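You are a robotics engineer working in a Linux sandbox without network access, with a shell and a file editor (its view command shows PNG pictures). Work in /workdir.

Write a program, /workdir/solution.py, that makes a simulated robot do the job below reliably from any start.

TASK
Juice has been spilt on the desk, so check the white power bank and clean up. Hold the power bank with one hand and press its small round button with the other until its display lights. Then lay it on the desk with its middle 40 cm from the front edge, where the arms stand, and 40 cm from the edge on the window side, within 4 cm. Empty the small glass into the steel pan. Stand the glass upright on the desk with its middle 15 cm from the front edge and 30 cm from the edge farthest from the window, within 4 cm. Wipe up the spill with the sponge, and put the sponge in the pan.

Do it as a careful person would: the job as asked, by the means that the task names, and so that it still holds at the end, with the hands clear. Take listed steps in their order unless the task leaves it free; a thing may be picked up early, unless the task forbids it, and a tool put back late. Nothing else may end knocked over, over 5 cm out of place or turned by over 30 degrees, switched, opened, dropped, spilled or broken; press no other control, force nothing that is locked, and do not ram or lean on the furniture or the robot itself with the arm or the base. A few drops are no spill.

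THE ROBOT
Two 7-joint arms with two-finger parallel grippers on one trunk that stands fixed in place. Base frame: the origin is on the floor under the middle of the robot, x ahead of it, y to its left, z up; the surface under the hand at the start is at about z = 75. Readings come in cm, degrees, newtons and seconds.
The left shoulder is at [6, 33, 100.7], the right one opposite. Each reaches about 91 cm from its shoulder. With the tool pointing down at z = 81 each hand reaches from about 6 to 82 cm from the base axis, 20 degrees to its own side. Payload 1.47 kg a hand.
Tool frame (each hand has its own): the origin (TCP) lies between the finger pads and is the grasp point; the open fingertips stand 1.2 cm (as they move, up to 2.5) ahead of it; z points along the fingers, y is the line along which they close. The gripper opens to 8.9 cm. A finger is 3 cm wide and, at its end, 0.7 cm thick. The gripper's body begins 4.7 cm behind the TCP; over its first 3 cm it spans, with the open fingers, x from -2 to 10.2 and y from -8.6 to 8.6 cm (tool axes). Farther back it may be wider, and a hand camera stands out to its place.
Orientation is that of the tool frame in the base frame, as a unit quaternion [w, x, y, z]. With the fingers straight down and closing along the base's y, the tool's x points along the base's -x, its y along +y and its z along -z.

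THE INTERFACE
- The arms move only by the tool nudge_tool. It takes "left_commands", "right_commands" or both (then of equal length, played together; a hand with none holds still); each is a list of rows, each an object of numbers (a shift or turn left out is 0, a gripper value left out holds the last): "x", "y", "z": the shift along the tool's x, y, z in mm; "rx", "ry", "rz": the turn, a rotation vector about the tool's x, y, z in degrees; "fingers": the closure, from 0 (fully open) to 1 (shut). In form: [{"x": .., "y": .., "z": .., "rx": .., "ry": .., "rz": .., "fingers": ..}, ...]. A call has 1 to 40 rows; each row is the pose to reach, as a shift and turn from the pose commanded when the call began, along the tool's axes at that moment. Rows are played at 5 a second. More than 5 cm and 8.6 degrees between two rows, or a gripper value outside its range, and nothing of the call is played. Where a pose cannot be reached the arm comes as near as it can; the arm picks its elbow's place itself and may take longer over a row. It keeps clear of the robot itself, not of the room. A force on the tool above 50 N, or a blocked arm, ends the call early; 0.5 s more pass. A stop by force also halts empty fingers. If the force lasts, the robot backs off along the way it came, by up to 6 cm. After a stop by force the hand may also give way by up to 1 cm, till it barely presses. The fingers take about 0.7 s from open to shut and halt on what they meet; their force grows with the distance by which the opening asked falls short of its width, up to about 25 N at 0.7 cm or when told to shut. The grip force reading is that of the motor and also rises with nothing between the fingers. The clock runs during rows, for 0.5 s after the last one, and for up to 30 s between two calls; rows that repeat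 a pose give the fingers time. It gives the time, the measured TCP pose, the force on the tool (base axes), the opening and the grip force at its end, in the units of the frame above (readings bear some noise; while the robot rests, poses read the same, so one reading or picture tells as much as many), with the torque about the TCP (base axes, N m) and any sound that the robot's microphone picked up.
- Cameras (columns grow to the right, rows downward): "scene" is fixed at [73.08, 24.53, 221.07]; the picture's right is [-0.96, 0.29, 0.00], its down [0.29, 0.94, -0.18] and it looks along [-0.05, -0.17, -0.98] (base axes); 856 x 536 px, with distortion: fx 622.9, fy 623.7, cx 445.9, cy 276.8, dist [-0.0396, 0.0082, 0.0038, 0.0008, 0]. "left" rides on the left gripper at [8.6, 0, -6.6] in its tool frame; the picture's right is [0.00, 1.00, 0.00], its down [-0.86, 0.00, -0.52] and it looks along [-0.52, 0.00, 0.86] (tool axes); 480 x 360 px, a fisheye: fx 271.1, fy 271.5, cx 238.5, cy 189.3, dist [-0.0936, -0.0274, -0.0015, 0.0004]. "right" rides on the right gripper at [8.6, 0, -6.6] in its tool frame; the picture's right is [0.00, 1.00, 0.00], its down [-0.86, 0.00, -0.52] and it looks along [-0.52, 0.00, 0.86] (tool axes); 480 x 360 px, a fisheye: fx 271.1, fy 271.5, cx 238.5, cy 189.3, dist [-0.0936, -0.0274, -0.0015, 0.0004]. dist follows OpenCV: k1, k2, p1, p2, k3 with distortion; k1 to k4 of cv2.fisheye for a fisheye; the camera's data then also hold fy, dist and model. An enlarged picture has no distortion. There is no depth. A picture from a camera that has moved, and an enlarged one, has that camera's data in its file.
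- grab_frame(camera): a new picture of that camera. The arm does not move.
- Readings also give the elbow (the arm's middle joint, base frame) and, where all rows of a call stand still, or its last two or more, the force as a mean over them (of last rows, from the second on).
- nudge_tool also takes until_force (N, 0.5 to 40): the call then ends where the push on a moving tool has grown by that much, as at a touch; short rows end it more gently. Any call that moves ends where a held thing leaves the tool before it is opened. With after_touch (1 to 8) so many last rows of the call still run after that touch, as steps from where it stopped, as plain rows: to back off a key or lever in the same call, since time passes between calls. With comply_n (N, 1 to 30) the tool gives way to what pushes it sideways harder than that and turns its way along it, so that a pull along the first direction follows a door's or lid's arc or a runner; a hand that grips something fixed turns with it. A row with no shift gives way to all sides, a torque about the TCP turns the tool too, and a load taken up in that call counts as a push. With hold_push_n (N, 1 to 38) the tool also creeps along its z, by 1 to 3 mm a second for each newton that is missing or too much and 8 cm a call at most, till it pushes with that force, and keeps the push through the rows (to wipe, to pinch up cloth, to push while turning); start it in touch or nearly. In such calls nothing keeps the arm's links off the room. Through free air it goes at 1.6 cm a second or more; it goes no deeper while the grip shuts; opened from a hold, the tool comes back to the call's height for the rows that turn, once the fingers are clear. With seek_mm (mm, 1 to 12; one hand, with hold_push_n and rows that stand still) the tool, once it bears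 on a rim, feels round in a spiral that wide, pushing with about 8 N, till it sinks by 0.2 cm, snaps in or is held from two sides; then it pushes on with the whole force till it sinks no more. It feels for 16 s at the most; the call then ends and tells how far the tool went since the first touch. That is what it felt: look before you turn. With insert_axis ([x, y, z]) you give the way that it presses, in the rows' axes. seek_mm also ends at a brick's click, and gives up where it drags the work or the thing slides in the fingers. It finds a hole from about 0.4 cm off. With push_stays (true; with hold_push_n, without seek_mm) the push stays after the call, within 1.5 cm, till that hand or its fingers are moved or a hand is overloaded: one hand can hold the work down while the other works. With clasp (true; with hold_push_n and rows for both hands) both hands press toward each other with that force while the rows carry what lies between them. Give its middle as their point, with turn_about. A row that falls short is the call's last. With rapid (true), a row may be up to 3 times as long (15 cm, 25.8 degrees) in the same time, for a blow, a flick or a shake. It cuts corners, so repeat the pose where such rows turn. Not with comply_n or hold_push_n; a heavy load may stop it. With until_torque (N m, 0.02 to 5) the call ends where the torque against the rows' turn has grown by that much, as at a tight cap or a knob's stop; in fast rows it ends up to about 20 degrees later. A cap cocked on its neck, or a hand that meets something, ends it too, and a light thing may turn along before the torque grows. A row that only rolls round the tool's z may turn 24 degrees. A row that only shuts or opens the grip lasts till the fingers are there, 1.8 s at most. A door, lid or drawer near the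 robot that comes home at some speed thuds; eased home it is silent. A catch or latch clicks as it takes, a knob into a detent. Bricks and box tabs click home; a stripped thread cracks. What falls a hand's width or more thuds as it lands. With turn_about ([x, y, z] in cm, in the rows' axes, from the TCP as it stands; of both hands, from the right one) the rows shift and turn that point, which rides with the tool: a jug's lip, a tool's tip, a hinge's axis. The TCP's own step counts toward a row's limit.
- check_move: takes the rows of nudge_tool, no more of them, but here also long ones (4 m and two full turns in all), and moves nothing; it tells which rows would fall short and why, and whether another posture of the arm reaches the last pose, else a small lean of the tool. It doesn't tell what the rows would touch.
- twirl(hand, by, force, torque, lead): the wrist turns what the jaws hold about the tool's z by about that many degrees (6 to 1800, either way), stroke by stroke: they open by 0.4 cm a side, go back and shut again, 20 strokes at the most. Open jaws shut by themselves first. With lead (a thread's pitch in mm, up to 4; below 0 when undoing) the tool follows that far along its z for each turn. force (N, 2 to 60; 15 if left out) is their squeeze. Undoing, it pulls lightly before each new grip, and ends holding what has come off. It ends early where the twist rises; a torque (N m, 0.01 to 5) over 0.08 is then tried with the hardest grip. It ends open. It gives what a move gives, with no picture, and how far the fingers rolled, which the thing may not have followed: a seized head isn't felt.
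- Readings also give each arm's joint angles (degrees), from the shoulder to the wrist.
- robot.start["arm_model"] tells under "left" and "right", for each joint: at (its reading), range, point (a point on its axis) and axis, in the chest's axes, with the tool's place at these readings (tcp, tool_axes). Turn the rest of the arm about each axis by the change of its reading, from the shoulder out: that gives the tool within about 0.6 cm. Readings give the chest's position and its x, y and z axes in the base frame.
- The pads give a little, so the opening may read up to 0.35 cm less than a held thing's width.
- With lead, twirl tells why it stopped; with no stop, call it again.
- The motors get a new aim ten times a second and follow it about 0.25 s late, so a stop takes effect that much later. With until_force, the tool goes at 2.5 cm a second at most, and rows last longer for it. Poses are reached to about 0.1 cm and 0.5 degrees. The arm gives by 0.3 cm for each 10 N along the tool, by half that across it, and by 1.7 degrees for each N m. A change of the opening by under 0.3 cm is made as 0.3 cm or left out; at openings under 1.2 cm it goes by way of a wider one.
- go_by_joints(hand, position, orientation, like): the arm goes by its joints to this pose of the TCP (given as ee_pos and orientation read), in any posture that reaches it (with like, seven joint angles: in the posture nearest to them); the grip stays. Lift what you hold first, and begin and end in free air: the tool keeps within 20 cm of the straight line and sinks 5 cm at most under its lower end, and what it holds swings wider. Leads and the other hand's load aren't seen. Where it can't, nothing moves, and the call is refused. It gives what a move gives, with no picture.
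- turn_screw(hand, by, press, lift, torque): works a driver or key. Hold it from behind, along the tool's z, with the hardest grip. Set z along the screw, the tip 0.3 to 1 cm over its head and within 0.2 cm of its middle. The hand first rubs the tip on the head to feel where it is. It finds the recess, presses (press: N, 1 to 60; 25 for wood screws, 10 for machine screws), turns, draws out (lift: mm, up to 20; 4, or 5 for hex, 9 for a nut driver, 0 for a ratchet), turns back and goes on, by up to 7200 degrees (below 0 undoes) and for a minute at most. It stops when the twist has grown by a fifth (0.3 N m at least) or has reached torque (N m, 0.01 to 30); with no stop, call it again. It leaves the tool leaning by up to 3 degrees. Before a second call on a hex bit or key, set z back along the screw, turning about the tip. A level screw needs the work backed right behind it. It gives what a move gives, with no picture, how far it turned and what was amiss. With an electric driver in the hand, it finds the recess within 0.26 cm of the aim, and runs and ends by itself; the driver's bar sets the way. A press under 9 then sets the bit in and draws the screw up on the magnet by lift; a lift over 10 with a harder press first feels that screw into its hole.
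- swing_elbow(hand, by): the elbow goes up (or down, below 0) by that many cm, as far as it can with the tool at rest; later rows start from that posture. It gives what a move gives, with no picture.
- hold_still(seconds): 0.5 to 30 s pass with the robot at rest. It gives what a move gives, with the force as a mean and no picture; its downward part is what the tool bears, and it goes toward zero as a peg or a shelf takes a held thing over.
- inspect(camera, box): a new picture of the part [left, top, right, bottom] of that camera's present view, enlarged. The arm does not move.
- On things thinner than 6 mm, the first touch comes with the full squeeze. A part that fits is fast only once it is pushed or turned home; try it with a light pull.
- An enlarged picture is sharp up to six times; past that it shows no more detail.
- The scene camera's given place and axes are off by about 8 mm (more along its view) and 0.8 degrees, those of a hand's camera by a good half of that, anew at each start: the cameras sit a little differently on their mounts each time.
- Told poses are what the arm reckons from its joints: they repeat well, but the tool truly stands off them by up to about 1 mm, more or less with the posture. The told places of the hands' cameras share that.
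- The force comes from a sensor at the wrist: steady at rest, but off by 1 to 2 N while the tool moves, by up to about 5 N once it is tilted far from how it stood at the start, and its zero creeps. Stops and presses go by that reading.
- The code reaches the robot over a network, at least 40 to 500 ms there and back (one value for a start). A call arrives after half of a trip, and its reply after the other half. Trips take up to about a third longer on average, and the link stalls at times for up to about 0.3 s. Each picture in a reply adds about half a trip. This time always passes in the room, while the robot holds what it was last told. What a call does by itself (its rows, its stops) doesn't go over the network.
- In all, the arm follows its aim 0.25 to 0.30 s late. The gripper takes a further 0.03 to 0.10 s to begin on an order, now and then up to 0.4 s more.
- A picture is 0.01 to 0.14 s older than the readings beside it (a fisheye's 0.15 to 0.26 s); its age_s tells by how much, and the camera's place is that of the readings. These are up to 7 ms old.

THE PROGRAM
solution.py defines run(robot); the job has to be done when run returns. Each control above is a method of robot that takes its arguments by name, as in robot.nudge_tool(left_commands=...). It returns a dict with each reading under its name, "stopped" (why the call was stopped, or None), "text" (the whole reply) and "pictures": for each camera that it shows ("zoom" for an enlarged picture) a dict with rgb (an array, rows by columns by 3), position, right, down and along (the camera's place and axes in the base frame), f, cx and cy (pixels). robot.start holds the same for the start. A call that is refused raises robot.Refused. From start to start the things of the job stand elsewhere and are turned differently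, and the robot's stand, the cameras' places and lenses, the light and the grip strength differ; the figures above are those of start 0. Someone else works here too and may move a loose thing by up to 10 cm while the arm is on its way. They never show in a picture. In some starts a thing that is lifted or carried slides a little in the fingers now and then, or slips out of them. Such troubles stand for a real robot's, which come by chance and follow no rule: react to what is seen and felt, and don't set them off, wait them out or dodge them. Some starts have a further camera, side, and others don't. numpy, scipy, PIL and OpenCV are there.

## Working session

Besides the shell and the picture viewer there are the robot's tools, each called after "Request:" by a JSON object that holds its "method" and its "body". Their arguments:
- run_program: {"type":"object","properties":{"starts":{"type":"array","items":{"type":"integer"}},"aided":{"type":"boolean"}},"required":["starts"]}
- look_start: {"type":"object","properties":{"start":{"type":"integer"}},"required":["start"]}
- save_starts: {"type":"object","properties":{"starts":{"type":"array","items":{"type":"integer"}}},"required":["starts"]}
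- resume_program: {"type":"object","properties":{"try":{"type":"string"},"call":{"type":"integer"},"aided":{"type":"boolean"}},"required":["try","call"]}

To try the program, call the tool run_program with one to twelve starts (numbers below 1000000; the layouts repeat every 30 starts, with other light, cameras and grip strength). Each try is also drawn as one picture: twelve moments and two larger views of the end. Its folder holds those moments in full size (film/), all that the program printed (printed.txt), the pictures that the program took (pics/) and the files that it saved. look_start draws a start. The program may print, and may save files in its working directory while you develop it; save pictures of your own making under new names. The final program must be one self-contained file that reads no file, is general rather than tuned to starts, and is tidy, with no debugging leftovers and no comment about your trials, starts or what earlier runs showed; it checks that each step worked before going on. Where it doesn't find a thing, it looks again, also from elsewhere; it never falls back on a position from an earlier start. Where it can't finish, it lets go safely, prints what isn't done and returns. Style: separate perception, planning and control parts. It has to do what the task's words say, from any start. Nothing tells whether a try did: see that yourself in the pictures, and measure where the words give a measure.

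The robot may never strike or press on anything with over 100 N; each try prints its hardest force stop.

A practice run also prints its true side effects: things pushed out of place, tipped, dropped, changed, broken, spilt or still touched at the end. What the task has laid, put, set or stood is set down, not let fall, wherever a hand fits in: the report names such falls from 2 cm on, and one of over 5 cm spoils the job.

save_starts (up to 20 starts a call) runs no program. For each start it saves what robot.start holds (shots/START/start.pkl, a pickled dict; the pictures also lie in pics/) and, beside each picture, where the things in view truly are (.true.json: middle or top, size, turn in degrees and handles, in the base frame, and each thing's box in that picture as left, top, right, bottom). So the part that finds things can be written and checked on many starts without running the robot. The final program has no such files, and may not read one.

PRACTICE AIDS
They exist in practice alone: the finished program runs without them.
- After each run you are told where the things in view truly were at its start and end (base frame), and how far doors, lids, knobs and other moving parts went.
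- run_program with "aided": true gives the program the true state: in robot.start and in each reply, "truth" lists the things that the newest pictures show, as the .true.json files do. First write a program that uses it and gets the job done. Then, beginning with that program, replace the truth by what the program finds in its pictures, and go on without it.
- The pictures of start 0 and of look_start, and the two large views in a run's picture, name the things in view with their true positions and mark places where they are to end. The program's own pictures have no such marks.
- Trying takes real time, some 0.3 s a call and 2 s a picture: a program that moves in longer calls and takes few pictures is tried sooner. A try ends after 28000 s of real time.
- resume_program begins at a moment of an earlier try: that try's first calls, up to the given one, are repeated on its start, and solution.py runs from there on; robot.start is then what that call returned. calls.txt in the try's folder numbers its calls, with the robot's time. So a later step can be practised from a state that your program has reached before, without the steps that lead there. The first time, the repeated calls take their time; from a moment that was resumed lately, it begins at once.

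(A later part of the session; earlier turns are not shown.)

```bash
cd /workdir/dev; cat src/c_plan.py
```

```text
# ======================================================================================
# Planning: grips and manoeuvres are proposed, rehearsed with the whole arm and ranked
# ======================================================================================

# The options of a manoeuvre have their own key tool poses. They share the fingers' opening
# and what may be touched. A route is a feasible option with its first and last posture;
# that of a carry also has the key poses that lead up to it, after a swing of the elbow or not.
Option = namedtuple("Option", "cost keys note", defaults=(None,))
Manoeuvre = namedtuple("Manoeuvre", "options gap touches", defaults=(FULL_GAP, ()))
Route = namedtuple("Route", "cost keys note start end swing lead", defaults=((),))

HOVER = 9.0             # above a grasp, where the hand looks once more
LIFT = 4.0              # above the desk, where carrying begins and ends
WALL_GAP = 4.5          # beyond the desk's side edges there may be a wall
STAND_OFF = 8.0         # short of the pan, where the load does not hide it
PRESS_HOVER = 6.0
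SPONGE_GAP = 4.2
STOW_GAP = 6.6          # just lets the sponge go, while the fingers are inside the pan
RIM_ROOM = 0.82         # between the fingers and the pan, which a touch would tip


def make_grip(back, height, camera_side, tilt):
    return frame([-back, 0.0, height], hand_axes(camera_side, tilt))


def pressing_grips():
    """(cost, grip) across the bank, the hand leaning away from the button."""
    return [(0.0, make_grip(2.0, 2.75, 0.0, 54.0)), (0.3, make_grip(2.0, 2.7, 180.0, -28.0)),
            (0.6, make_grip(2.5, 2.75, 0.0, 46.0)), (1.0, make_grip(2.5, 2.65, 180.0, -20.0))]


def pouring_grips():
    """(cost, grip) round the glass, from behind and above so that the mouth stays free."""
    return [((58 - tilt) / 8, make_grip(0.4, 4.95, 0.0, tilt)) for tilt in (58.0, 50.0, 42.0)]


def plain_grips(name):
    """(cost, grip) just to move a thing. Slanted grips reach farther."""
    if name == "glass":
        return pouring_grips() + [(3.0, make_grip(0.0, 5.2, 0.0, 20.0))]
    if name == "bank":
        return [(abs(tilt) / 40, make_grip(0.0, 2.7 if tilt else 2.4, side, tilt))
                for side in (0.0, 180.0) for tilt in (0.0, -20.0, 20.0, 35.0, 50.0)]
    return [(tilt / 30, level_frame([0.0, 0.0], side, -DESK_Z) @ make_grip(back, up, 0.0, tilt))
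            for side in (0.0, 180.0)
            for tilt, back, up in ((0.0, 0.0, 3.3), (18.0, 0.1, 3.5), (30.0, 0.1, 3.7),
                                   (42.0, 0.1, 3.8), (52.0, 0.7, 3.9))]


def sphere_gap(part, obstacle):
    """The least distance between two sets of spheres, for each posture."""
    (centres, radii), (others, other_radii) = part, obstacle
    squares = ((centres ** 2).sum(-1)[:, :, None] + (others ** 2).sum(-1)[:, None]
               - 2 * centres @ others.transpose(0, 2, 1))
    return (np.sqrt(np.maximum(squares, 0)) - radii[:, None] - other_radii).min((1, 2))


def first(routes, what):
    for route in routes:
        return route
    raise Setback(f"found no way to {what}")


class Planner:
    """Finds routes for one arm while the other one stands still."""

    BATCH = 24
    # The room that each part needs, and that it would like to have.
    ROOM = {"upper arm": (2.0, 6.0), "forearm": (1.5, 5.0), "wrist": (1.0, 4.5),
            "hand": (0.45, 3.0), "fingers": (0.3, 2.0), "load": (0.4, 2.5)}

    def __init__(self, body, scene):
        self.body, self.scene = body, scene

    # ---- clearance ------------------------------------------------------------------

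    def _from_things(self, points, touches):
        """Distance to the things on the desk. If the pan's floor may be touched, only its
        wall and handle count."""
        distance = np.full(points.shape[:-1], np.inf)
        for name, thing in self.scene.lying().items():
            if name in touches:
                continue
            own = (points - thing.frame[:3, 3]) @ thing.frame[:3, :3]
            for x, length, width, radius, height in PRISMS[name]:
                along, across = np.abs(own[..., 0] - x) - length, np.abs(own[..., 1]) - width
                flat = prism_distance(along, across) - radius
                if name == "pan" and x == 0 and "pan floor" in touches:
                    flat, height = np.abs(flat + 0.3), height - 0.6
                distance = np.minimum(distance, prism_distance(flat, own[..., 2] - height))
        return distance

    def _room(self, hand, postures, gap, touches, hold, beside):
        """For each part and posture: the room to firm things, and to low clutter."""
        scene, models = self.scene, self.body.models
        parts = models[hand].spheres(postures, gap, hold)
        its_hold = scene.held[other(hand)]
        partner = models[other(hand)].spheres(
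            self.body.posture(other(hand)) if beside is None else beside,
            self.body.gap(other(hand)), None if its_hold and its_hold.name in touches else its_hold)
        partner = (np.concatenate([centres for centres, _ in partner.values()], 1),
                   np.concatenate([radii for _, radii in partner.values()]))
        firm, soft = {}, {}
        for name, (centres, radii) in parts.items():
            spared = ("spill",) if name != "load" else ("pan",) * ("pan floor" in touches)
            distance = self._from_things(centres, touches + spared)
            if name not in ("fingers", "load"):
                distance = np.minimum(distance, centres[..., 2] - DESK_Z + 0.5)
            if scene.desk:
                distance = np.minimum(distance, scene.desk.inset(centres)[1] + WALL_GAP)
            low = np.full_like(distance, np.inf)
            if scene.clutter:
                low, tall = scene.clutter.distances(centres)
                distance = np.minimum(distance, tall)
            if name != "upper arm":
                for model in models.values():
                    off = centres - model.shoulder
                    column = prism_distance(np.hypot(off[..., 0], off[..., 1]) - 7.0, off[..., 2])
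                    distance = np.minimum(distance, column)
            firm[name] = np.minimum((distance - radii).min(1), sphere_gap(parts[name], partner))
            if name in ("hand", "fingers", "load"):
                for link in ("upper arm", "forearm"):
                    firm[name] = np.minimum(firm[name], sphere_gap(parts[name], parts[link]) + 1)
            soft[name] = (low - radii).min(1)
        return firm, soft

    def _risk(self, hand, tracks, gap, touches=(), hold=None, beside=None, underway=True):
        """A cost for each run of postures; it is infinite where something is hit. An arm
        that is under way may leave a tight place."""
        count, length = tracks.shape[:2]
        firm, soft = self._room(hand, tracks.reshape(-1, 7), gap, touches, hold, beside)
        risk = np.zeros(count)
        for name, room in firm.items():
            (needed, wanted), room = self.ROOM[name], room.reshape(count, length)
            needed = np.minimum(needed, room[:, 0] - 0.05 if underway else np.inf)
            blocked = (room.min(1) < needed) | (room[:, -1] < 0)
            risk += np.where(blocked, np.inf, 6 * np.maximum(0, 1 - room.min(1) / wanted) ** 2)
            risk += 0.6 * np.maximum(0, 1.5 - soft[name].reshape(count, length).min(1))
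        limits = self.body.models[hand].limits
        spare = np.degrees(np.minimum(tracks - limits[:, 0], limits[:, 1] - tracks).min(2))
        cramped = spare.min(1) < np.minimum(7.0, spare[:, 0] - 0.5 if underway else np.inf)
        return risk + np.where(cramped, np.inf, 3 * np.maximum(0, 1 - spare.min(1) / 30) ** 2)

    # ---- rehearsal ------------------------------------------------------------------

    def _rehearse(self, hand, manoeuvre, given, hold, beside):
        """The best feasible route for each option and bend of the wrist."""
        model, options = self.body.models[hand], manoeuvre.options
        paths = [densify(option.keys, 3.5, 10.0) for option in options]
        length = max(map(len, paths))
        paths = np.array([path + path[-1:] * (length - len(path)) for path in paths])
        if given is None:
            starts = model.postures_for(paths[:, 0])
            costs = 0.25 * np.abs(starts - self.body.posture(hand)).max(-1)
        else:
            starts = np.tile(given, (len(options), 1, 1, 1))
            costs = np.tile(0.7 * np.arange(len(given)), (len(options), 1, 1))
        owner, bend, variant = np.indices(costs.shape).reshape(3, -1)
        alive, tracks = np.arange(len(owner)), np.zeros((len(owner), length, 7))
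        postures = starts.reshape(-1, 7)
        for index in range(length):
            postures, miss = model.solve(paths[owner[alive], index], postures, 3)
            tracks[alive, index] = postures
            alive, postures = alive[miss < 0.25], postures[miss < 0.25]
            if not len(alive):
                return []
        tracks = tracks[alive]
        haste = np.abs(np.diff(tracks, axis=1, prepend=tracks[:, :1])).max((1, 2))
        elbows = sum(model.elbow_out(model.forward(tracks[:, end])[1])[0] ** 2 for end in (0, -1))
        costs = (costs.ravel()[alive] + 8 * np.maximum(0, haste - 0.25) + elbows / 500
                 + self._risk(hand, tracks, manoeuvre.gap, manoeuvre.touches, hold, beside,
                              underway=given is not None))
        routes = {}
        for rank in np.argsort(costs)[:np.isfinite(costs).sum()]:
            index = alive[rank]
            option, swing = options[owner[index]], given is not None and variant[index] > 0
            routes.setdefault((owner[index], bend[index]), Route(
                option.cost + costs[rank], option.keys, option.note, *tracks[rank, [0, -1]], swing))
        return list(routes.values())

    def routes(self, hand, manoeuvre, hold=None, given=None, beside=None):
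        """Feasible routes, about the best first. They begin in any posture, or in one of the
        given ones; the other arm stands as it does, or in the posture beside."""
        shoulder = self.body.models[hand].shoulder
        options = sorted((option for option in manoeuvre.options if all(
            np.linalg.norm(key[:3, 3] - 22 * key[:3, 2] - shoulder) < 76
            for key in option.keys)), key=lambda option: option.cost)
        found = []
        while options:
            batch, options = manoeuvre._replace(options=options[:self.BATCH]), options[self.BATCH:]
            found += self._rehearse(hand, batch, given, hold, beside)
            found.sort(key=lambda route: route.cost)
            while found and (not options or found[0].cost < options[0].cost + 2.0):
                yield found.pop(0)

    def carries(self, hand, manoeuvre, after=None, may_swing=True):
        """Routes that carry the load into the manoeuvre, from where it is now or from where
        it is lifted to after a grasp."""
        here, posture, hold = self.body.pose(hand), self.body.posture(hand), self.scene.held[hand]
        if after:
            here, hold = shifted(after.keys[-1], LIFT * UP), after.note[0]
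            posture = self.body.models[hand].solve(here[None], after.end[None], 4)[0][0]
            manoeuvre = manoeuvre._replace(touches=manoeuvre.touches + (hold.name,))
        given = [posture] + [self.body.models[hand].elbow_raised(posture)] * may_swing
        workable = self.routes(hand, manoeuvre, hold)
        for _ in range(6):
            options = [Option(route.cost + cost, lead + route.keys, (len(lead), route.note))
                       for route in islice(workable, 12)
                       for cost, lead in self._leads(here, route.keys[0])]
            for route in self.routes(hand, manoeuvre._replace(options=options), hold, given):
                count, note = route.note
                lead, keys = route.keys[:count + 1], route.keys[count:]
                yield route._replace(lead=lead, keys=keys, note=note)

    def is_feasible(self, hand, manoeuvre, keys):
        """Whether the load can go on through these poses from how the arm really stands."""
        onward = manoeuvre._replace(options=[Option(0.0, [self.body.pose(hand)] + keys)])
        return any(self.routes(hand, onward, self.scene.held[hand], [self.body.posture(hand)]))

    @staticmethod
    def _leads(here, entry):
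        """(cost, key poses) up, across and down, at some heights and either way round."""
        half_turns = (0.0, 180.0) if np.linalg.norm(turn_between(here, entry)) > 90 else (0.0,)
        low, high = sorted([here[2, 3], entry[2, 3]])
        heights = {max(high, low + rise) for rise in (0, 4.5, 9)}
        for height, half_turn in product(heights, half_turns):
            ends = [shifted(pose, (height - pose[2, 3]) * UP) for pose in (here, entry)]
            middle = blend(*ends, [0.5])[0]
            middle[:3, :3] = level_frame([0, 0], half_turn)[:3, :3] @ middle[:3, :3]
            yield (height - high) / 12 + half_turn / 180, [here, ends[0], middle, ends[1]]

    def pick(self, hand, name, grips, onward):
        """The best grasp after which the manoeuvre onward(hand, grip) can be done, or None."""
        best, grasp = None, self.grasp(name, self.scene.things[name], grips)
        for route in islice(self.routes(hand, grasp), 10):
            if best and route.cost + 1.5 > best.cost:
                break
            sequel = next(self.carries(hand, onward(hand, route.note[0].grip), after=route), None)
            if sequel and (not best or route.cost + sequel.cost < best.cost):
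                best = route._replace(cost=route.cost + sequel.cost)
        return best

    def _leg_costs(self, hand, begins, ends):
        """The costs of going joint by joint from each of some postures to its end."""
        tracks = np.linspace(*np.broadcast_arrays(begins, ends), 18, axis=1)
        heights = self.body.models[hand].forward(tracks.reshape(-1, 7))[0][:, 2, 3].reshape(-1, 18)
        sag = np.minimum(heights[:, [0, -1]].min(1), DESK_Z + 16) - heights.min(1)
        return (self._risk(hand, tracks, self.body.gap(hand)) + 0.5 * np.maximum(sag, 0)
                + 0.4 + 0.1 * np.abs(tracks[:, -1] - tracks[:, 0]).max(1))

    def way(self, hand, goal):
        """Postures by which the empty hand gets to the goal posture, the cheapest chain
        over a few plain stops or else over many scattered ones."""
        model, ends = self.body.models[hand], np.array([self.body.posture(hand), goal])
        tools = model.forward(ends)[0]
        tools[:, 2, 3] = np.maximum(tools[:, 2, 3], DESK_Z + 27)
        folded = np.radians([0.0, -35.0, 0.0, 120.0, 0.0, 90.0, 0.0])
        stops = np.vstack([ends, model.solve(tools, ends, 12)[0], folded])
        scatter = np.random.default_rng(0)
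        for count in (0, 14, 20):
            mixes = scatter.dirichlet([0.5] * 5, (count, 7))
            extra = (mixes * stops[:5].T).sum(2) + scatter.normal(0.0, 0.2, (count, 7))
            extra = extra.clip(model.limits[:, 0] + 0.3, model.limits[:, 1] - 0.3)
            stops = np.vstack([stops, extra])
            legs = np.array([self._leg_costs(hand, stop, stops) for stop in stops])
            before = dijkstra(legs, indices=0, return_predecessors=True)[1]
            if before[1] >= 0:
                chain = [1]
                while before[chain[0]]:
                    chain.insert(0, before[chain[0]])
                return stops[chain]
        raise Setback(f"the {hand} arm has no free way")

    # ---- manoeuvres -----------------------------------------------------------------

    def _bearing(self, hand, xy):
        return azimuth(xy[:2] - self.body.models[hand].shoulder[:2])

    def rest(self, hand):
        below = self.body.models[hand].shoulder * [1, 1, 0] + (DESK_Z + 33) * UP
        return Manoeuvre([
            Option(abs(turn) / 20, [frame(below + 27 * heading(turn), hand_axes(turn))])
            for turn in (0.0, -15.0, 15.0, -30.0, 30.0)])

    def view(self, hand, xy, distance, above_middle=8.0):
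        """The camera sees that place so many degrees above the middle of its picture."""
        options = []
        for turn, slant in product((0.0, -25.0, 25.0, -55.0, 55.0), (0.0, 12.0, 24.0, 36.0, 48.0)):
            side = self._bearing(hand, xy) + turn
            axes = hand_axes(side, CAMERA_SLANT - above_middle + slant)
            camera = (np.append(xy, DESK_Z) + distance * np.cos(np.radians(slant)) * UP
                      - distance * np.sin(np.radians(slant)) * heading(side))
            pose = frame(camera - axes @ CAMERA_AT, axes)
            options.append(Option(abs(turn) / 50 + slant / 10, [pose]))
        return Manoeuvre(options)

    @staticmethod
    def grasp(name, thing, grips):
        """Straight down round a thing. The note is the hold and how it is turned on it."""
        options = []
        for (cost, grip), turn in product(grips, range(0, 360, 15) if name == "glass" else [0]):
            pose = level_frame(thing.xy, thing.yaw + turn) @ grip
            keys = [shifted(pose, HOVER * UP), pose]
            options.append(Option(cost, keys, (Hold(name, grip), turn)))
        return Manoeuvre(options, touches=(name,))

    @staticmethod
    def _lay(grip, spots):
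        """Straight down onto the desk, at one of the spots (cost, xy, yaw); it is the note."""
        return Manoeuvre([
            Option(cost, [level_frame(xy, yaw, up) @ grip for up in (LIFT, 0)], Thing(xy, yaw))
            for cost, xy, yaw in spots])

    def lay_at_goal(self, name, grip):
        misses = [np.zeros(2)] + [2.0 * heading(angle)[:2] for angle in range(0, 360, 60)]
        return self._lay(grip, [(2.5 * np.linalg.norm(miss), self.scene.desk.goal(name) + miss, yaw)
                                for miss, yaw in product(misses, range(0, 360, 15))])

    def lay_aside(self, hand, grip, near):
        """Within easy reach, and else as near to that place as may be."""
        shoulder, spots = self.body.models[hand].shoulder, []
        for reach, angle in product((42.0, 50.0, 58.0), range(-48, 49, 12)):
            xy = (shoulder + reach * heading(angle))[:2]
            if min(self.scene.desk.inset(xy)) > 10:
                spots += [(np.linalg.norm(xy - near[:2]) / 12, xy, angle + turn)
                          for turn in range(0, 360, 45)]
        return self._lay(grip, spots)

    def present(self, hand, grip):
        """The bank is held above dry desk with its button toward the other hand."""
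        toward = np.sign(self.body.models[other(hand)].shoulder[1])
        spill, options = self.scene.things.get("spill"), []
        for x, y, turn, height in product((40.0, 46.0, 52.0, 58.0), (-2.0, -10.0, -18.0, -26.0),
                                          (50.0, 70.0, 90.0, 115.0), (LIFT, LIFT + 8)):
            cost = abs(x - 48) / 12 + abs(y + 10) / 12 + abs(turn - 80) / 40 + (height - LIFT) / 3
            bank = level_frame([x, toward * y], toward * turn, height)
            if spill:
                cost += min(2.0, max(0.0, 13.0 - spill.distance(bank[:, 3])) / 3)
            options.append(Option(cost, [bank @ grip]))
        return Manoeuvre(options, BANK_SIZE[1])

    @staticmethod
    def press_pose(bank, turn, lean):
        """The shut fingers' lowest edge on the button, the hand leaning off the bank's end."""
        axes = bank[:3, :3] @ hand_axes(turn, -lean)
        return frame(transform(bank, BUTTON) - axes @ [1.2, 0.0, fingertip(0.0)], axes)

    def press(self, bank):
        options = []
        for turn, lean in product((0.0, -20.0, 20.0, -45.0, 45.0), (12.0, 20.0)):
            pose = self.press_pose(bank, turn, lean)
            options.append(Option(abs(turn) / 40 + (lean - 12) / 10,
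                                  [shifted(pose, PRESS_HOVER * UP), pose], (turn, lean)))
        return Manoeuvre(options, 0.0, ("bank",))

    @staticmethod
    def _pour_keys(grip, pan, side, roll, short, height):
        """The glass comes from where the pan shows beyond it, and rolls over its lip, which
        stays above the pan and sinks meanwhile."""
        tilt, in_hand = np.degrees(np.arctan2(grip[2, 0], -grip[2, 2])), np.linalg.inv(grip)
        last_tilt = 108.0 - 0.58 * tilt
        keys = []
        for share in np.linspace(0.0, 1.0, 9):
            axes, probe = (hand_axes(side, tilt + (last_tilt - tilt) * part, roll * part)
                           for part in (share, max(share, 0.1)))
            mouth = probe @ in_hand[:3, 2]
            outward = heading(azimuth(mouth))
            downhill = outward * mouth[2] - UP * (outward @ mouth)
            lip = transform(in_hand, GLASS_HEIGHT * UP) + GLASS_RADIUS * probe.T @ downhill
            above = PAN_HEIGHT + height + 5.0 * (1 - share) ** 1.5
            aim = np.append(pan.xy, DESK_Z + above) - 1.5 * outward - short * heading(side)
            keys.append(frame(aim - axes @ lip, axes))
        return [shifted(keys[0], -STAND_OFF * heading(side))] + keys

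    def pour(self, hand, grip):
        pan, options = self.scene.things["pan"], []
        for turn, roll, short, height in product(range(-90, 91, 15), (-128.0, 128.0), (0.0, 1.8),
                                                 (5.0, 7.0)):
            side = self._bearing(hand, pan.xy) + turn
            options.append(Option(abs(turn) / 60 + 1.2 * short + 0.5 * (height - 5),
                                  self._pour_keys(grip, pan, side, roll, short, height)))
        return Manoeuvre(options, 2 * GLASS_RADIUS)

    def wipe(self, _hand, grip):
        """To and fro across the spill, the sponge's broad side ahead, in three lanes."""
        spill, options = self.scene.things["spill"], []
        for yaw, (back, forth) in product(range(0, 360, 20), ((7, 7), (7, 3), (3, 7), (4, 4))):
            strokes = [(0.0, 0.0), (0.0, forth), (-1.5, -back), (-1.5, forth), (1.5, -back),
                       (1.5, forth), (0.0, -back), (0.0, 0.0)]
            keys = [level_frame(transform(level_frame(spill.xy, yaw), [x, y, 0.0]), yaw) @ grip
                    for x, y in strokes]
            options.append(Option((14 - back - forth) / 3, [shifted(keys[0], LIFT * UP)] + keys))
        return Manoeuvre(options, SPONGE_GAP, ("spill",))

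    def _least_rise(self, pose, gap):
        """How far above this pose in the pan the fingers, that far apart, stay clear of it."""
        fingers, rises = np.array(finger_spheres(gap)), np.arange(0.4, 4.3, 0.1)
        centres = transform(pose, fingers[:, :3]) + rises[:, None, None] * UP
        room = self._from_things(centres, ("sponge", "spill", "pan floor")) - fingers[:, 3]
        return min(rises[room.min(1) > RIM_ROOM], default=None)

    def stow(self, hand, grip):
        """The sponge comes from where the pan shows beyond it, and goes down into the pan
        as far as the opened hand fits in. The note is how much deeper it fits while shut."""
        pan, options = self.scene.things["pan"], []
        own_side, middle = azimuth(grip[:3, 1]) + 90, SPONGE_SIZE[2] / 2 * UP
        for turn, pitch, short in product(range(-88, 89, 22), (0.0, -10.0, -4.0, 4.0, 10.0, 20.0),
                                          (0.0, 0.4, 0.8)):
            side = self._bearing(hand, pan.xy) + turn
            axes = hand_axes(side, pitch) @ hand_axes(own_side).T
            centre = np.append(pan.xy, DESK_Z + PAN_FLOOR) + middle - short * heading(side)
            bottom = frame(centre - axes @ middle, axes) @ grip
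            rise, dipped = (self._least_rise(bottom, gap) for gap in (STOW_GAP, SPONGE_GAP))
            if rise and dipped:
                above = shifted(bottom, (PAN_HEIGHT + 2.5) * UP)
                keys = [shifted(above, 3.5 * UP - STAND_OFF * heading(side)), above,
                        shifted(bottom, rise * UP)]
                cost = abs(turn) / 90 + abs(pitch) / 12 + short + rise ** 3
                options.append(Option(cost, keys, rise - dipped))
        return Manoeuvre(options, STOW_GAP, ("spill", "pan floor"))

    def stowing_grips(self, hand):
        """The sponge's grips with which it can be put into the pan, with the cost of that."""
        grips = plain_grips("sponge")
        half, rated = len(grips) // 2, []
        for (cost, grip), (_, reversed_grip) in zip(grips[:half], grips[half:]):
            manoeuvre = self.stow(hand, grip)
            manoeuvre = manoeuvre._replace(touches=manoeuvre.touches + ("sponge",))
            for route in islice(self.routes(hand, manoeuvre, Hold("sponge", grip)), 1):
                rated += [(cost + route.cost, grip), (cost + route.cost, reversed_grip)]
        return rated
```

```bash
cd /workdir/dev; cat src/b_eyes.py; cat build.sh mk.sh
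```

```text
# ======================================================================================
# Perception: outlines of known size are laid over the pictures where their edges fit
# ======================================================================================

WOOD = 0.32             # the desk top is warmer in colour than this, the room around it is not


class View:
    """One picture with its camera. Its cues are images of log colour, NaN where hidden."""

    def __init__(self, picture, correction=np.zeros(3), tint=(0.0, 0.0, 0.0)):
        self.lens = picture
        self.axes = np.array([picture["right"], picture["down"], picture["along"]])
        self.position = picture["position"] + correction @ self.axes
        smooth = cv2.GaussianBlur(picture["rgb"].astype(np.float32), (0, 0), 0.7)
        red, green, blue = cv2.split(np.log(smooth + 6) - np.float32(tint))
        pale, wide = np.minimum(np.minimum(red, green), blue), np.ones((9, 9), np.uint8)
        foam = 0.45 - np.abs(np.maximum(green, blue) - red - 0.45)      # a dull green or blue
        self.cues = {"pale": pale, "green": green, "yellow": green - blue,
                     "warm": red - blue, "grey": blue - red,
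                     "foam": cv2.morphologyEx(foam.clip(-0.15), cv2.MORPH_OPEN, wide[:5, :5]),
                     "ridge": cv2.morphologyEx(pale, cv2.MORPH_TOPHAT, wide)}

    def project(self, points):
        """Pixel columns and rows of points; far outside the picture if they are not in it."""
        own = np.asarray(points - self.position, np.float32) @ self.axes.T.astype(np.float32)
        x, y, z = np.moveaxis(own, -1, 0)
        aside = np.sqrt(x * x + y * y) + 1e-6
        angle, lens = np.arctan2(aside, z), self.lens
        k1, k2, k3, k4 = map(float, lens["dist"])
        square = angle * angle
        scale = angle * (1 + square * (k1 + square * (k2 + square * (k3 + square * k4)))) / aside
        return (np.where(angle < 1.0, x * scale * lens["f"] + lens["cx"], -1e3).astype(np.float32),
                (y * scale * lens["fy"] + lens["cy"]).astype(np.float32))

    def sample(self, cue, points):
        """The cue at an array of points in space."""
        count = points.size // 3
        columns, rows = (np.resize(part, (count // 512 + 1, 512)) for part in self.project(points))
        values = cv2.remap(self.cues[cue], columns, rows, cv2.INTER_LINEAR, borderValue=np.nan)
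        return values.ravel()[:count].reshape(points.shape[:-1])

    def pixel_size(self, point):
        return np.linalg.norm(point - self.position) / self.lens["f"]

    def doubt(self, point):
        """By about how much a place on the desk may be misjudged from here."""
        ray = point - self.position
        return 0.15 + 0.008 * (ray @ ray) / max(1.0, -ray[2])

    def covered(self, centres, radii):
        """The pixels behind these spheres."""
        mask = np.zeros(self.cues["pale"].shape, np.uint8)
        for centre, radius, column, row in zip(centres, radii, *self.project(centres)):
            if column > -500:
                size = min(radius / self.pixel_size(centre), 500)
                cv2.circle(mask, (round(column), round(row)), round(size), 1, -1)
        return mask > 0

    def without(self, centres, radii):
        """This view, but for what lies behind these spheres."""
        view, mask, hidden = copy(self), self.covered(centres, radii), np.float32("nan")
        view.cues = {name: np.where(mask, hidden, cue) for name, cue in self.cues.items()}
        return view


class Outline:
    """Marks on a thing's edges. Across each the cue falls, outward, by some contrast."""

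    def __init__(self, cue, contrast, marks, period=360.0, grid=1.0, span=(-1.0, 1.0)):
        marks = np.vstack(marks)
        self.cue, self.contrast, self.span = cue, contrast, span
        self.period, self.grid = period, grid
        self.points, self.normals, self.walls = marks[:, :3], marks[:, 3:6], marks[:, 6]

    def contrasts(self, view, poses, reach, every=1):
        """By pose and mark, between points that far to both sides of the edge. Where a
        wall below the edge faces the camera, its foot is the outline."""
        poses = poses.astype(np.float32)
        turns = poses[:, :3, :3].transpose(0, 2, 1)
        points = self.points[::every].astype(np.float32) @ turns + poses[:, None, :3, 3]
        normals = self.normals[::every].astype(np.float32) @ turns
        if self.walls.any():
            facing = (normals * (view.position.astype(np.float32) - points)).sum(-1) > 0
            points[..., 2] -= facing * self.walls[::every]
        inner, outer = (view.sample(self.cue, points + way * reach * normals) for way in self.span)
        return inner - outer

    def scores(self, view, poses, reach, ceiling, every=1):
        parts = np.array_split(poses, len(poses) // 8000 + 1)
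        contrasts = np.vstack([self.contrasts(view, part, reach, every) for part in parts])
        return np.nan_to_num(np.tanh(contrasts / (ceiling * self.contrast))).mean(1)

    def refine(self, view, poses, free):
        """Shifts and turns each pose to where the edges are sharpest. free holds the first
        steps along and about the pose's axes."""
        steps = np.array(list(product(*[(0.0, -size, size) if size else (0.0,) for size in free])))
        finest = 1.3 * view.pixel_size(poses[0, :3, 3])
        for share in (1.0, 1.0, 0.5, 0.5, 0.25, 0.25, 0.12, 0.12, 0.06, 0.06):
            moves = np.tile(np.eye(4), (len(steps), 1, 1))
            moves[:, :3, :3] = Rotation.from_rotvec(share * steps[:, 3:], degrees=True).as_matrix()
            moves[:, :3, 3] = share * steps[:, :3]
            moved = poses[:, None] @ moves
            reach = max(finest, 1.3 * share * max(free[:3]))
            scores = self.scores(view, moved.reshape(-1, 4, 4), reach, 4.0).reshape(len(poses), -1)
            poses = moved[np.arange(len(poses)), scores.argmax(1)]
        return poses[scores.max(1).argmax()]

    def support(self, view, pose):
        """The share of the marks that are in sight, and of those the share that fit."""
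        reach = max(0.33, 2.2 * view.pixel_size(pose[:3, 3]))
        contrasts = self.contrasts(view, pose[None], reach)[0]
        in_sight = np.isfinite(contrasts)
        return in_sight.mean(), (contrasts > self.contrast).sum() / max(1, in_sight.sum())

    def search(self, view, places, yaws):
        """The best fitting pose on the desk, about one of these places and yaws."""
        turns = np.array([level_frame([0.0, 0.0], yaw) for yaw in yaws])
        poses = np.tile(turns, (len(places), 1, 1))
        poses[:, :2, 3] = places.repeat(len(turns), axis=0)
        scores = self.scores(view, poses, 0.9 * self.grid, 1.5, every=3)
        free = (self.grid / 2, self.grid / 2, 0, 0, 0, 4.0 if self.period else 0)
        return self.refine(view, poses[np.argsort(-scores)[:12]], free)


def line_marks(begin, end, count, wall=0.0):
    """Marks (point, normal, height of the wall below); the normals point to the right."""
    along = np.subtract(end, begin) / np.linalg.norm(np.subtract(end, begin))
    shared = np.tile([*np.cross(along, UP), wall], (count, 1))
    return np.hstack([np.linspace(begin, end, count), shared])


def box_marks(middle, length, width, corner, counts, wall=0.0):
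    """Marks on the sides of a level rectangle, clear of its rounded corners."""
    sides, halves = [], [(length / 2, width / 2), (width / 2, length / 2)]
    for turn, (half, out), count in zip((0, 90, 180, 270), halves * 2, counts * 2):
        along, centre = (half - corner) * heading(turn), middle + out * heading(turn - 90)
        sides.append(line_marks(centre - along, centre + along, count, wall))
    return np.vstack(sides)


def ring_marks(radius, height, count):
    outward = np.array([heading(angle) for angle in np.arange(count) * 360 / count])
    return np.hstack([radius * outward + height * UP, outward, np.zeros((count, 1))])


def inward(marks):
    return marks * [1, 1, 1, -1, -1, -1, 1]


OUTLINES = {
    "bank": Outline("pale", 0.25, [
        line_marks([-6.2, -3.28, 2.2], [6.8, -3.28, 2.2], 16, wall=1.9),
        line_marks([7.75, -2.5, 2.2], [7.75, 2.5, 2.2], 10, wall=1.9),
        line_marks([6.8, 3.28, 2.2], [-6.2, 3.28, 2.2], 16, wall=1.9),
        line_marks([-6.72, 2.5, 2.4], [-6.72, -2.5, 2.4], 10),
        inward(box_marks(DISPLAY, 2.65, 1.6, 0.3, (5, 3)))]),
    "sponge": Outline("foam", 0.1, [box_marks([0.0, 0.0, 3.1], 9.5, 6.6, 1.0, (13, 10), 2.9)],
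                      period=180.0),
    "pan": Outline("pale", 0.2, [ring_marks(7.0, PAN_HEIGHT, 61)], period=0.0, grid=0.7),
    "glass": Outline("ridge", 0.08, [ring_marks(2.81, GLASS_HEIGHT, 37),
                                     inward(ring_marks(2.81, GLASS_HEIGHT, 37))],
                     period=0.0, grid=0.3, span=(0.0, 1.6)),
}
HANDLE = Outline("grey", 0.25, [line_marks([8.0, -1.2, 6.2], [20.0, -1.2, 8.8], 13),
                                line_marks([20.0, 1.2, 8.8], [8.0, 1.2, 6.2], 13)])


class Mount:
    """How a hand's camera really sits, and how it tints. Both are told by the open fingers:
    they are grey, and their edges stay put from picture to picture, unlike the room's."""

    def __init__(self):
        self.edges, self.greys = [], []
        self.correction, self.tint = np.zeros((2, 3))
        pad = box_marks([0.05, -0.83, FULL_GAP / 2], 2.9, 3.85, 0.4, (6, 8))
        back = line_marks([1.5, -1.7, 5.33], [1.5, 0.6, 5.33], 8)
        face = box_marks([0.05, -0.83, FULL_GAP / 2], 1.2, 2.4, 0.2, (2, 3))
        self.rims, self.faces = (np.vstack([marks[:, [0, 2, 1]] * [1, side, 1] for side in (-1, 1)])
                                 for marks in (np.vstack([pad, back]), face))

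    def learn(self, picture, tool):
        view = View(picture)
        logs = cv2.GaussianBlur(np.log(picture["rgb"].astype(np.float32) + 8), (0, 0), 1.5)
        slopes = np.sqrt((np.array(np.gradient(logs, axis=(0, 1))) ** 2).sum((0, 3)))
        self.edges.append(np.tanh(slopes / 0.08))
        view.cues["edge"] = np.mean(self.edges, axis=0)
        best = np.zeros(3)
        for step, count in ((0.12, 12), (0.03, 4)):
            shifts = best + step * (np.indices([2 * count + 1] * 3).reshape(3, -1).T - count)
            rims, faces = (np.nanmean(view.sample("edge", transform(tool, points)
                                                  - (shifts @ view.axes)[:, None]), axis=1)
                           for points in (self.rims, self.faces))
            best = shifts[np.nanargmax(rims - 0.3 * faces)]
        faces = transform(tool, self.faces) - best @ view.axes
        self.greys.append([np.nanmedian(view.sample(cue, faces)) for cue in ("warm", "yellow")])
        warm, yellow = np.median(self.greys, axis=0)
        self.correction, self.tint = best, np.array([warm - yellow, 0.0, -yellow])


def find_edge(views, length, poses):
    """Of these poses for an edge of the top (x points outward), the one where the wood ends."""
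    edge = Outline("warm", 0.12, [line_marks([0, -length / 2, 0], [0, length / 2, 0], 40)])

    def wood_share(side):
        points = np.vstack([edge.points + side * out * edge.normals for out in (1, 3, 5, 7)])
        points = points[::2] @ poses[:, :3, :3].transpose(0, 2, 1) + poses[:, None, :3, 3]
        warm = np.hstack([view.sample("warm", points) for view in views])
        return (warm > WOOD).sum(1) / (np.isfinite(warm).sum(1) + 20)

    endings = wood_share(-1) - 3 * wood_share(1)
    rough = poses[endings.argmax()]
    near = poses[np.abs((poses[:, :3, 3] - rough[:3, 3]) @ rough[:3, 0]) < 2.5]
    scores = sum(edge.scores(view, near, reach, 4.0) for view in views for reach in (0.5, 1.2))
    best = near[scores.argmax()]
    contrasts = np.vstack([edge.contrasts(view, best[None], 1.2) for view in views])
    return best if endings.max() > 0.4 and (contrasts > edge.contrast).any(0).mean() > 0.5 else None


def find_desk(views):
    """The desk's front edge, and its side edges where they begin, or None."""
    front = find_edge(views, 80.0, np.array([
        level_frame(-distance * heading(180 + yaw), 180 + yaw)
        for distance, yaw in product(np.arange(12.0, 56.0, 0.25), np.arange(-8.0, 8.1, 0.5))]))
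    if front is None:
        return None
    yaw, sides = wrap(azimuth(front[:3, 0]) - 180), []
    for outward in (yaw - 90, yaw + 90):
        sides.append(find_edge(views, 28.0, np.array([
            level_frame(front[:3, 3] + 18 * heading(yaw) + distance * heading(outward), outward)
            for distance in np.arange(25.0, 95.0, 0.25)])))
    if any(side is None for side in sides):
        return None
    window, far = (side[:3, 3] @ heading(yaw + 90) for side in sides)
    return Desk(front[:3, 3] @ heading(yaw), window, far, yaw)


def without_specks(mask, size):
    return cv2.morphologyEx(mask.astype(np.uint8), cv2.MORPH_OPEN, np.ones((size, size)))


class Clutter:
    """What else is on the desk: all that no view shows as wood. Pale things count as tall."""

    CELL, LOW, TALL = 1.0, 7.0, 32.0

    def __init__(self, views, desk):
        self.cells = lattice([70.0, 0.0], [55.0, 90.0], self.CELL)
        warm, pale = (np.array([view.sample(cue, self.cells) for view in views])
                      for cue in ("warm", "pale"))
        wood, on_desk = warm > WOOD, np.minimum(*desk.inset(self.cells)) > 2.5
        taken = np.isfinite(warm).any(0) & ~wood.any(0) & on_desk
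        tall = taken & (pale > np.median(pale[wood]) + 1.1).any(0)
        self.maps = []
        for mask, least in ((taken, 3), (tall, 5)):
            mask = without_specks(mask, least)
            outside, inside = (cv2.distanceTransform(m, cv2.DIST_L2, 5) for m in (1 - mask, mask))
            self.maps.append(self.CELL * (outside - inside).clip(-99, 99))

    def distances(self, points):
        """From points in space to the low and to the tall clutter."""
        index = np.rint((points[..., :2] - self.cells[0, 0, :2]) / self.CELL).astype(int)
        index = tuple(np.moveaxis(index.clip(0, np.array(self.cells.shape[:2]) - 1), -1, 0))
        return [prism_distance(flat[index], points[..., 2] - DESK_Z - height)
                for flat, height in zip(self.maps, (self.LOW, self.TALL))]


def find_stains(view, desk, middle, half_sizes):
    """(area, width, centre) of the light patches on the wood there, the largest first.
    A sharp rim tells them from the sheen."""
    step = 0.25
    cells = lattice(middle, half_sizes, step)
    light, warm = view.sample("green", cells), view.sample("warm", cells)
    wood = distance_transform_edt((warm > WOOD - 0.05) & (np.minimum(*desk.inset(cells)) > 0.5)) > 3
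    if not wood.any():
        return []
    nearest_wood = distance_transform_edt(~wood, return_distances=False, return_indices=True)
    levels = (40 * light[tuple(nearest_wood)]).astype(np.uint8)
    light = cv2.GaussianBlur(levels / 40, (0, 0), 1.0)
    excess = light - cv2.medianBlur(levels, 71) / 40
    count, labels = cv2.connectedComponents(without_specks(wood & (excess > 0.2), 4))
    stains, rim = [], cv2.getStructuringElement(cv2.MORPH_ELLIPSE, (7, 7))
    for label in range(1, count):
        patch = (labels == label).astype(np.uint8)
        inner, outer = patch > cv2.erode(patch, rim), cv2.dilate(patch, rim) > patch
        if np.median(light[inner]) - np.median(light[outer]) > 0.19:
            width = 2 * step * distance_transform_edt(patch).max()
            stains.append((patch.sum() * step ** 2, width, cells[patch > 0].mean(0)[:2]))
    return sorted(stains, key=lambda stain: -stain[0])


class Eyes:
    """Turns the hands' pictures into what the scene holds, and into checks of the work."""

    def __init__(self, body, scene):
        self.body, self.scene = body, scene
        self.mounts, self.overviews = {hand: Mount() for hand in HANDS}, []

    def view(self, hand, picture):
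        """The view of a picture just taken, without what the robot itself hides."""
        mount = self.mounts[hand]
        if self.body.gap(hand) > FULL_GAP - 0.1 and len(mount.edges) < 8:
            mount.learn(picture, self.body.pose(hand))
        parts = [part for side in HANDS for part in self.body.models[side].spheres(
            self.body.posture(side), self.body.gap(side)).values()]
        return View(picture, mount.correction, mount.tint).without(
            np.vstack([centres[0] for centres, _ in parts]),
            np.hstack([radii for _, radii in parts]) + 0.25)

    def load_pose(self, hand):
        return self.body.pose(hand) @ np.linalg.inv(self.scene.held[hand].grip)

    def _past(self, view, lying=()):
        """The view without what the loads, and these things on the desk, hide."""
        poses = [(hold.name, self.load_pose(hand), 0.6)
                 for hand, hold in self.scene.held.items() if hold]
        poses += [(name, self.scene.things[name].frame, 1.5) for name in lying if name in SPHERES]
        for name, pose, margin in poses:
            spheres = np.array(SPHERES[name])
            view = view.without(transform(pose, spheres[:, :3]), spheres[:, 3] + margin)
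        return view

    # ---- where things are -----------------------------------------------------------

    def _note(self, view, name, pose):
        """Takes a sighting over, unless a surer one agrees with it."""
        known, period = self.scene.things.get(name), OUTLINES[name].period
        found = Thing(pose[:2, 3], known.yaw if known else 0.0, view.doubt(pose[:3, 3]))
        if period:
            found.yaw += wrap(azimuth(pose[:3, 0]) - found.yaw, period)
        elif name == "pan":
            turned = np.array([level_frame(found.xy, yaw) for yaw in range(0, 360, 2)])
            fits = np.tanh(HANDLE.contrasts(view, turned, 1.1) / (2 * HANDLE.contrast))
            scores = np.nan_to_num(fits - 0.45).mean(1)
            if not known or scores.max() > 0.22:
                found.yaw = azimuth(turned[scores.argmax(), :3, 0])
        if (not known or found.doubt < known.doubt + 0.1 or abs(wrap(found.yaw - known.yaw)) > 12
                or found.distance(known.xy) > 1.5 * (found.doubt + known.doubt)):
            self.scene.things[name] = found

    def _search(self, view, name, middle, half_sizes):
        """Looks for a thing in that area, wherever no other one shows; True if it is there."""
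        outline, free = OUTLINES[name], self._past(view, self.scene.lying().keys() - {name})
        places = lattice(middle, half_sizes, outline.grid) + outline.points[0, 2] * UP
        places = places[np.isfinite(free.sample("pale", places))]
        if self.scene.desk:
            places = places[np.minimum(*self.scene.desk.inset(places)) > 0]
        if not len(places):
            return False
        pose = outline.search(view, places[:, :2], np.arange(0.0, outline.period or 1.0, 9.0))
        in_sight, fit = outline.support(view, pose)
        if in_sight > 0.6 and fit > 0.78:
            self._note(view, name, pose)
        return in_sight > 0.6 and fit > 0.78

    def _track(self, view, name):
        """Looks for a thing where it was, or if that place is empty, round about."""
        outline, known = OUTLINES[name], self.scene.things[name]
        if outline.support(view, known.frame)[0] < 0.25:
            return False
        yaws = known.yaw + np.array([-9.0, 0.0, 9.0] if outline.period else [0.0])
        pose = outline.search(view, lattice(known.xy, 1.5, 0.3).reshape(-1, 3)[:, :2], yaws)
        in_sight, fit = outline.support(view, pose)
        if fit > 0.75 and in_sight > (0.62 if outline.period else 0.45):
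            self._note(view, name, pose)
            return True
        if fit > 0.75 and in_sight > 0.35 and known.distance(pose[:2, 3]) < 0.6:
            return True
        return self._search(view, name, known.xy, 13.0)

    def sees(self, view, wanted):
        """Brings the things on the desk up to date; True if the wanted one is in the view."""
        view = self._past(view)
        seen = [name for name in self.scene.lying() if name in OUTLINES and self._track(view, name)]
        if wanted == "spill":
            return self._find_spill(view, self.scene.things["spill"].xy, 16.0)
        return wanted in seen

    def _search_desk(self, view, name):
        if name == "spill":
            return self._find_spill(view, [60.0, 0.0], [45.0, 75.0])
        return self._search(self._past(view), name, [60.0, 0.0], [45.0, 75.0])

    def _map_clutter(self):
        views = [self._past(view, self.scene.things) for view in self.overviews]
        self.scene.clutter = Clutter(views, self.scene.desk)

    def search(self, view, name):
        """Looks for a thing all over the desk; True if it is found."""
        missed, found = name not in self.scene.things, self._search_desk(view, name)
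        if missed and found:
            self._map_clutter()
        return found

    def _find_spill(self, view, middle, half_sizes):
        view, known = self._past(view, self.scene.lying()), self.scene.things.get("spill")
        for area, width, xy in find_stains(view, self.scene.desk, middle, half_sizes):
            hidden = np.isnan(view.sample("pale", lattice(xy, 5.0, 1.0))).mean()
            if 18 < area < min(150, 3 * width ** 2) and width > 3.8 and hidden < 0.4:
                found = Thing(xy, 0.0, view.doubt(np.append(xy, DESK_Z)) + 6 * hidden)
                if not known or found.doubt < known.doubt:
                    self.scene.things["spill"] = found
                return True
        return False

    def survey(self, views):
        """Finds the desk and all on it; True if nothing is missed."""
        self.scene.desk, self.overviews = find_desk(views), views
        if not self.scene.desk:
            return False
        for name, view in product([*OUTLINES, "spill"], views):
            self._search_desk(view, name)
        self._map_clutter()
        return len(self.scene.things) > len(OUTLINES)

    def refine_hold(self, view, hand):
        """Measures how the bank really lies in that hand; True if it is seen there."""
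        outline, pose = OUTLINES["bank"], self.load_pose(hand)
        shifts = product(np.arange(-1.6, 1.7, 0.4), repeat=3)
        poses = np.array([shifted(pose, shift) for shift in shifts])
        poses = poses[np.argsort(-outline.scores(view, poses, 0.4, 1.5))[:3]]
        pose = outline.refine(view, poses, (0.3, 0.3, 0.5, 0.0, 3.0, 2.0))
        in_sight, fit = outline.support(view, pose)
        if in_sight > 0.4 and fit > 0.7:
            self.scene.held[hand] = Hold("bank", np.linalg.inv(pose) @ self.body.pose(hand))
        return in_sight > 0.4 and fit > 0.7

    # ---- how the work went ----------------------------------------------------------

    def display_is_lit(self, view, hand):
        """Whether figures as pale as the bank's case show within its display."""
        if not self.refine_hold(view, hand):
            return False
        patch = lattice([0.0, 0.0], [0.9, 0.4], 0.05) - DESK_Z * UP
        display, case = (view.sample("pale", transform(self.load_pose(hand), middle + patch))
                         for middle in (DISPLAY, DISPLAY * [1, 0, 1]))
        return (display > np.nanmedian(case) - 0.4).mean() > 0.1

    def _share(self, view, name, height, half_size, cue, level):
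        """The share of a level square over a thing's middle where a cue passes that level."""
        square = lattice(self.scene.things[name].xy, half_size, 0.2) + height * UP
        return (view.sample(cue, square) > level).mean()

    def glass_is_empty(self, view):
        return self._share(view, "glass", 1.2, 1.2, "yellow", 1.1) < 0.3

    def sponge_is_in_pan(self, view):
        return self._share(view, "pan", SPONGE_SIZE[2], 4.0, "foam", 0.15) > 0.45

    def is_clean(self, view):
        """Whether the spill's place is in sight and bare. What is left becomes the spill."""
        spill, view = self.scene.things["spill"], self._past(view, self.scene.lying())
        for area, _, xy in find_stains(view, self.scene.desk, spill.xy, 16.0):
            if area > 1.0 and spill.distance(xy) < 7.0:
                self.scene.things["spill"] = Thing(xy)
                return False
        return np.isfinite(view.sample("pale", lattice(spill.xy, 4.0, 0.5))).mean() > 0.7
#!/bin/bash
# build.sh [dev]  -> /workdir/solution.py
cd /workdir/dev
python3 - "$@" <<'P'
import sys
parts=[open(f'src/{n}.py').read().rstrip('\n')+'\n' for n in ('a_base','b_eyes','c_plan','d_ctrl','e_job')]
if 'dev' in sys.argv: parts.append(open('devlog.py').read())
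open('/workdir/solution.py','w').write('\n\n'.join(parts))
P
python3 -m py_compile /workdir/solution.py && wc -l /workdir/solution.py
#!/bin/bash
# mk.sh snippet.py : library + experiment
cd /workdir/dev; ./build.sh >/dev/null; cat $1 >> /workdir/solution.py
```

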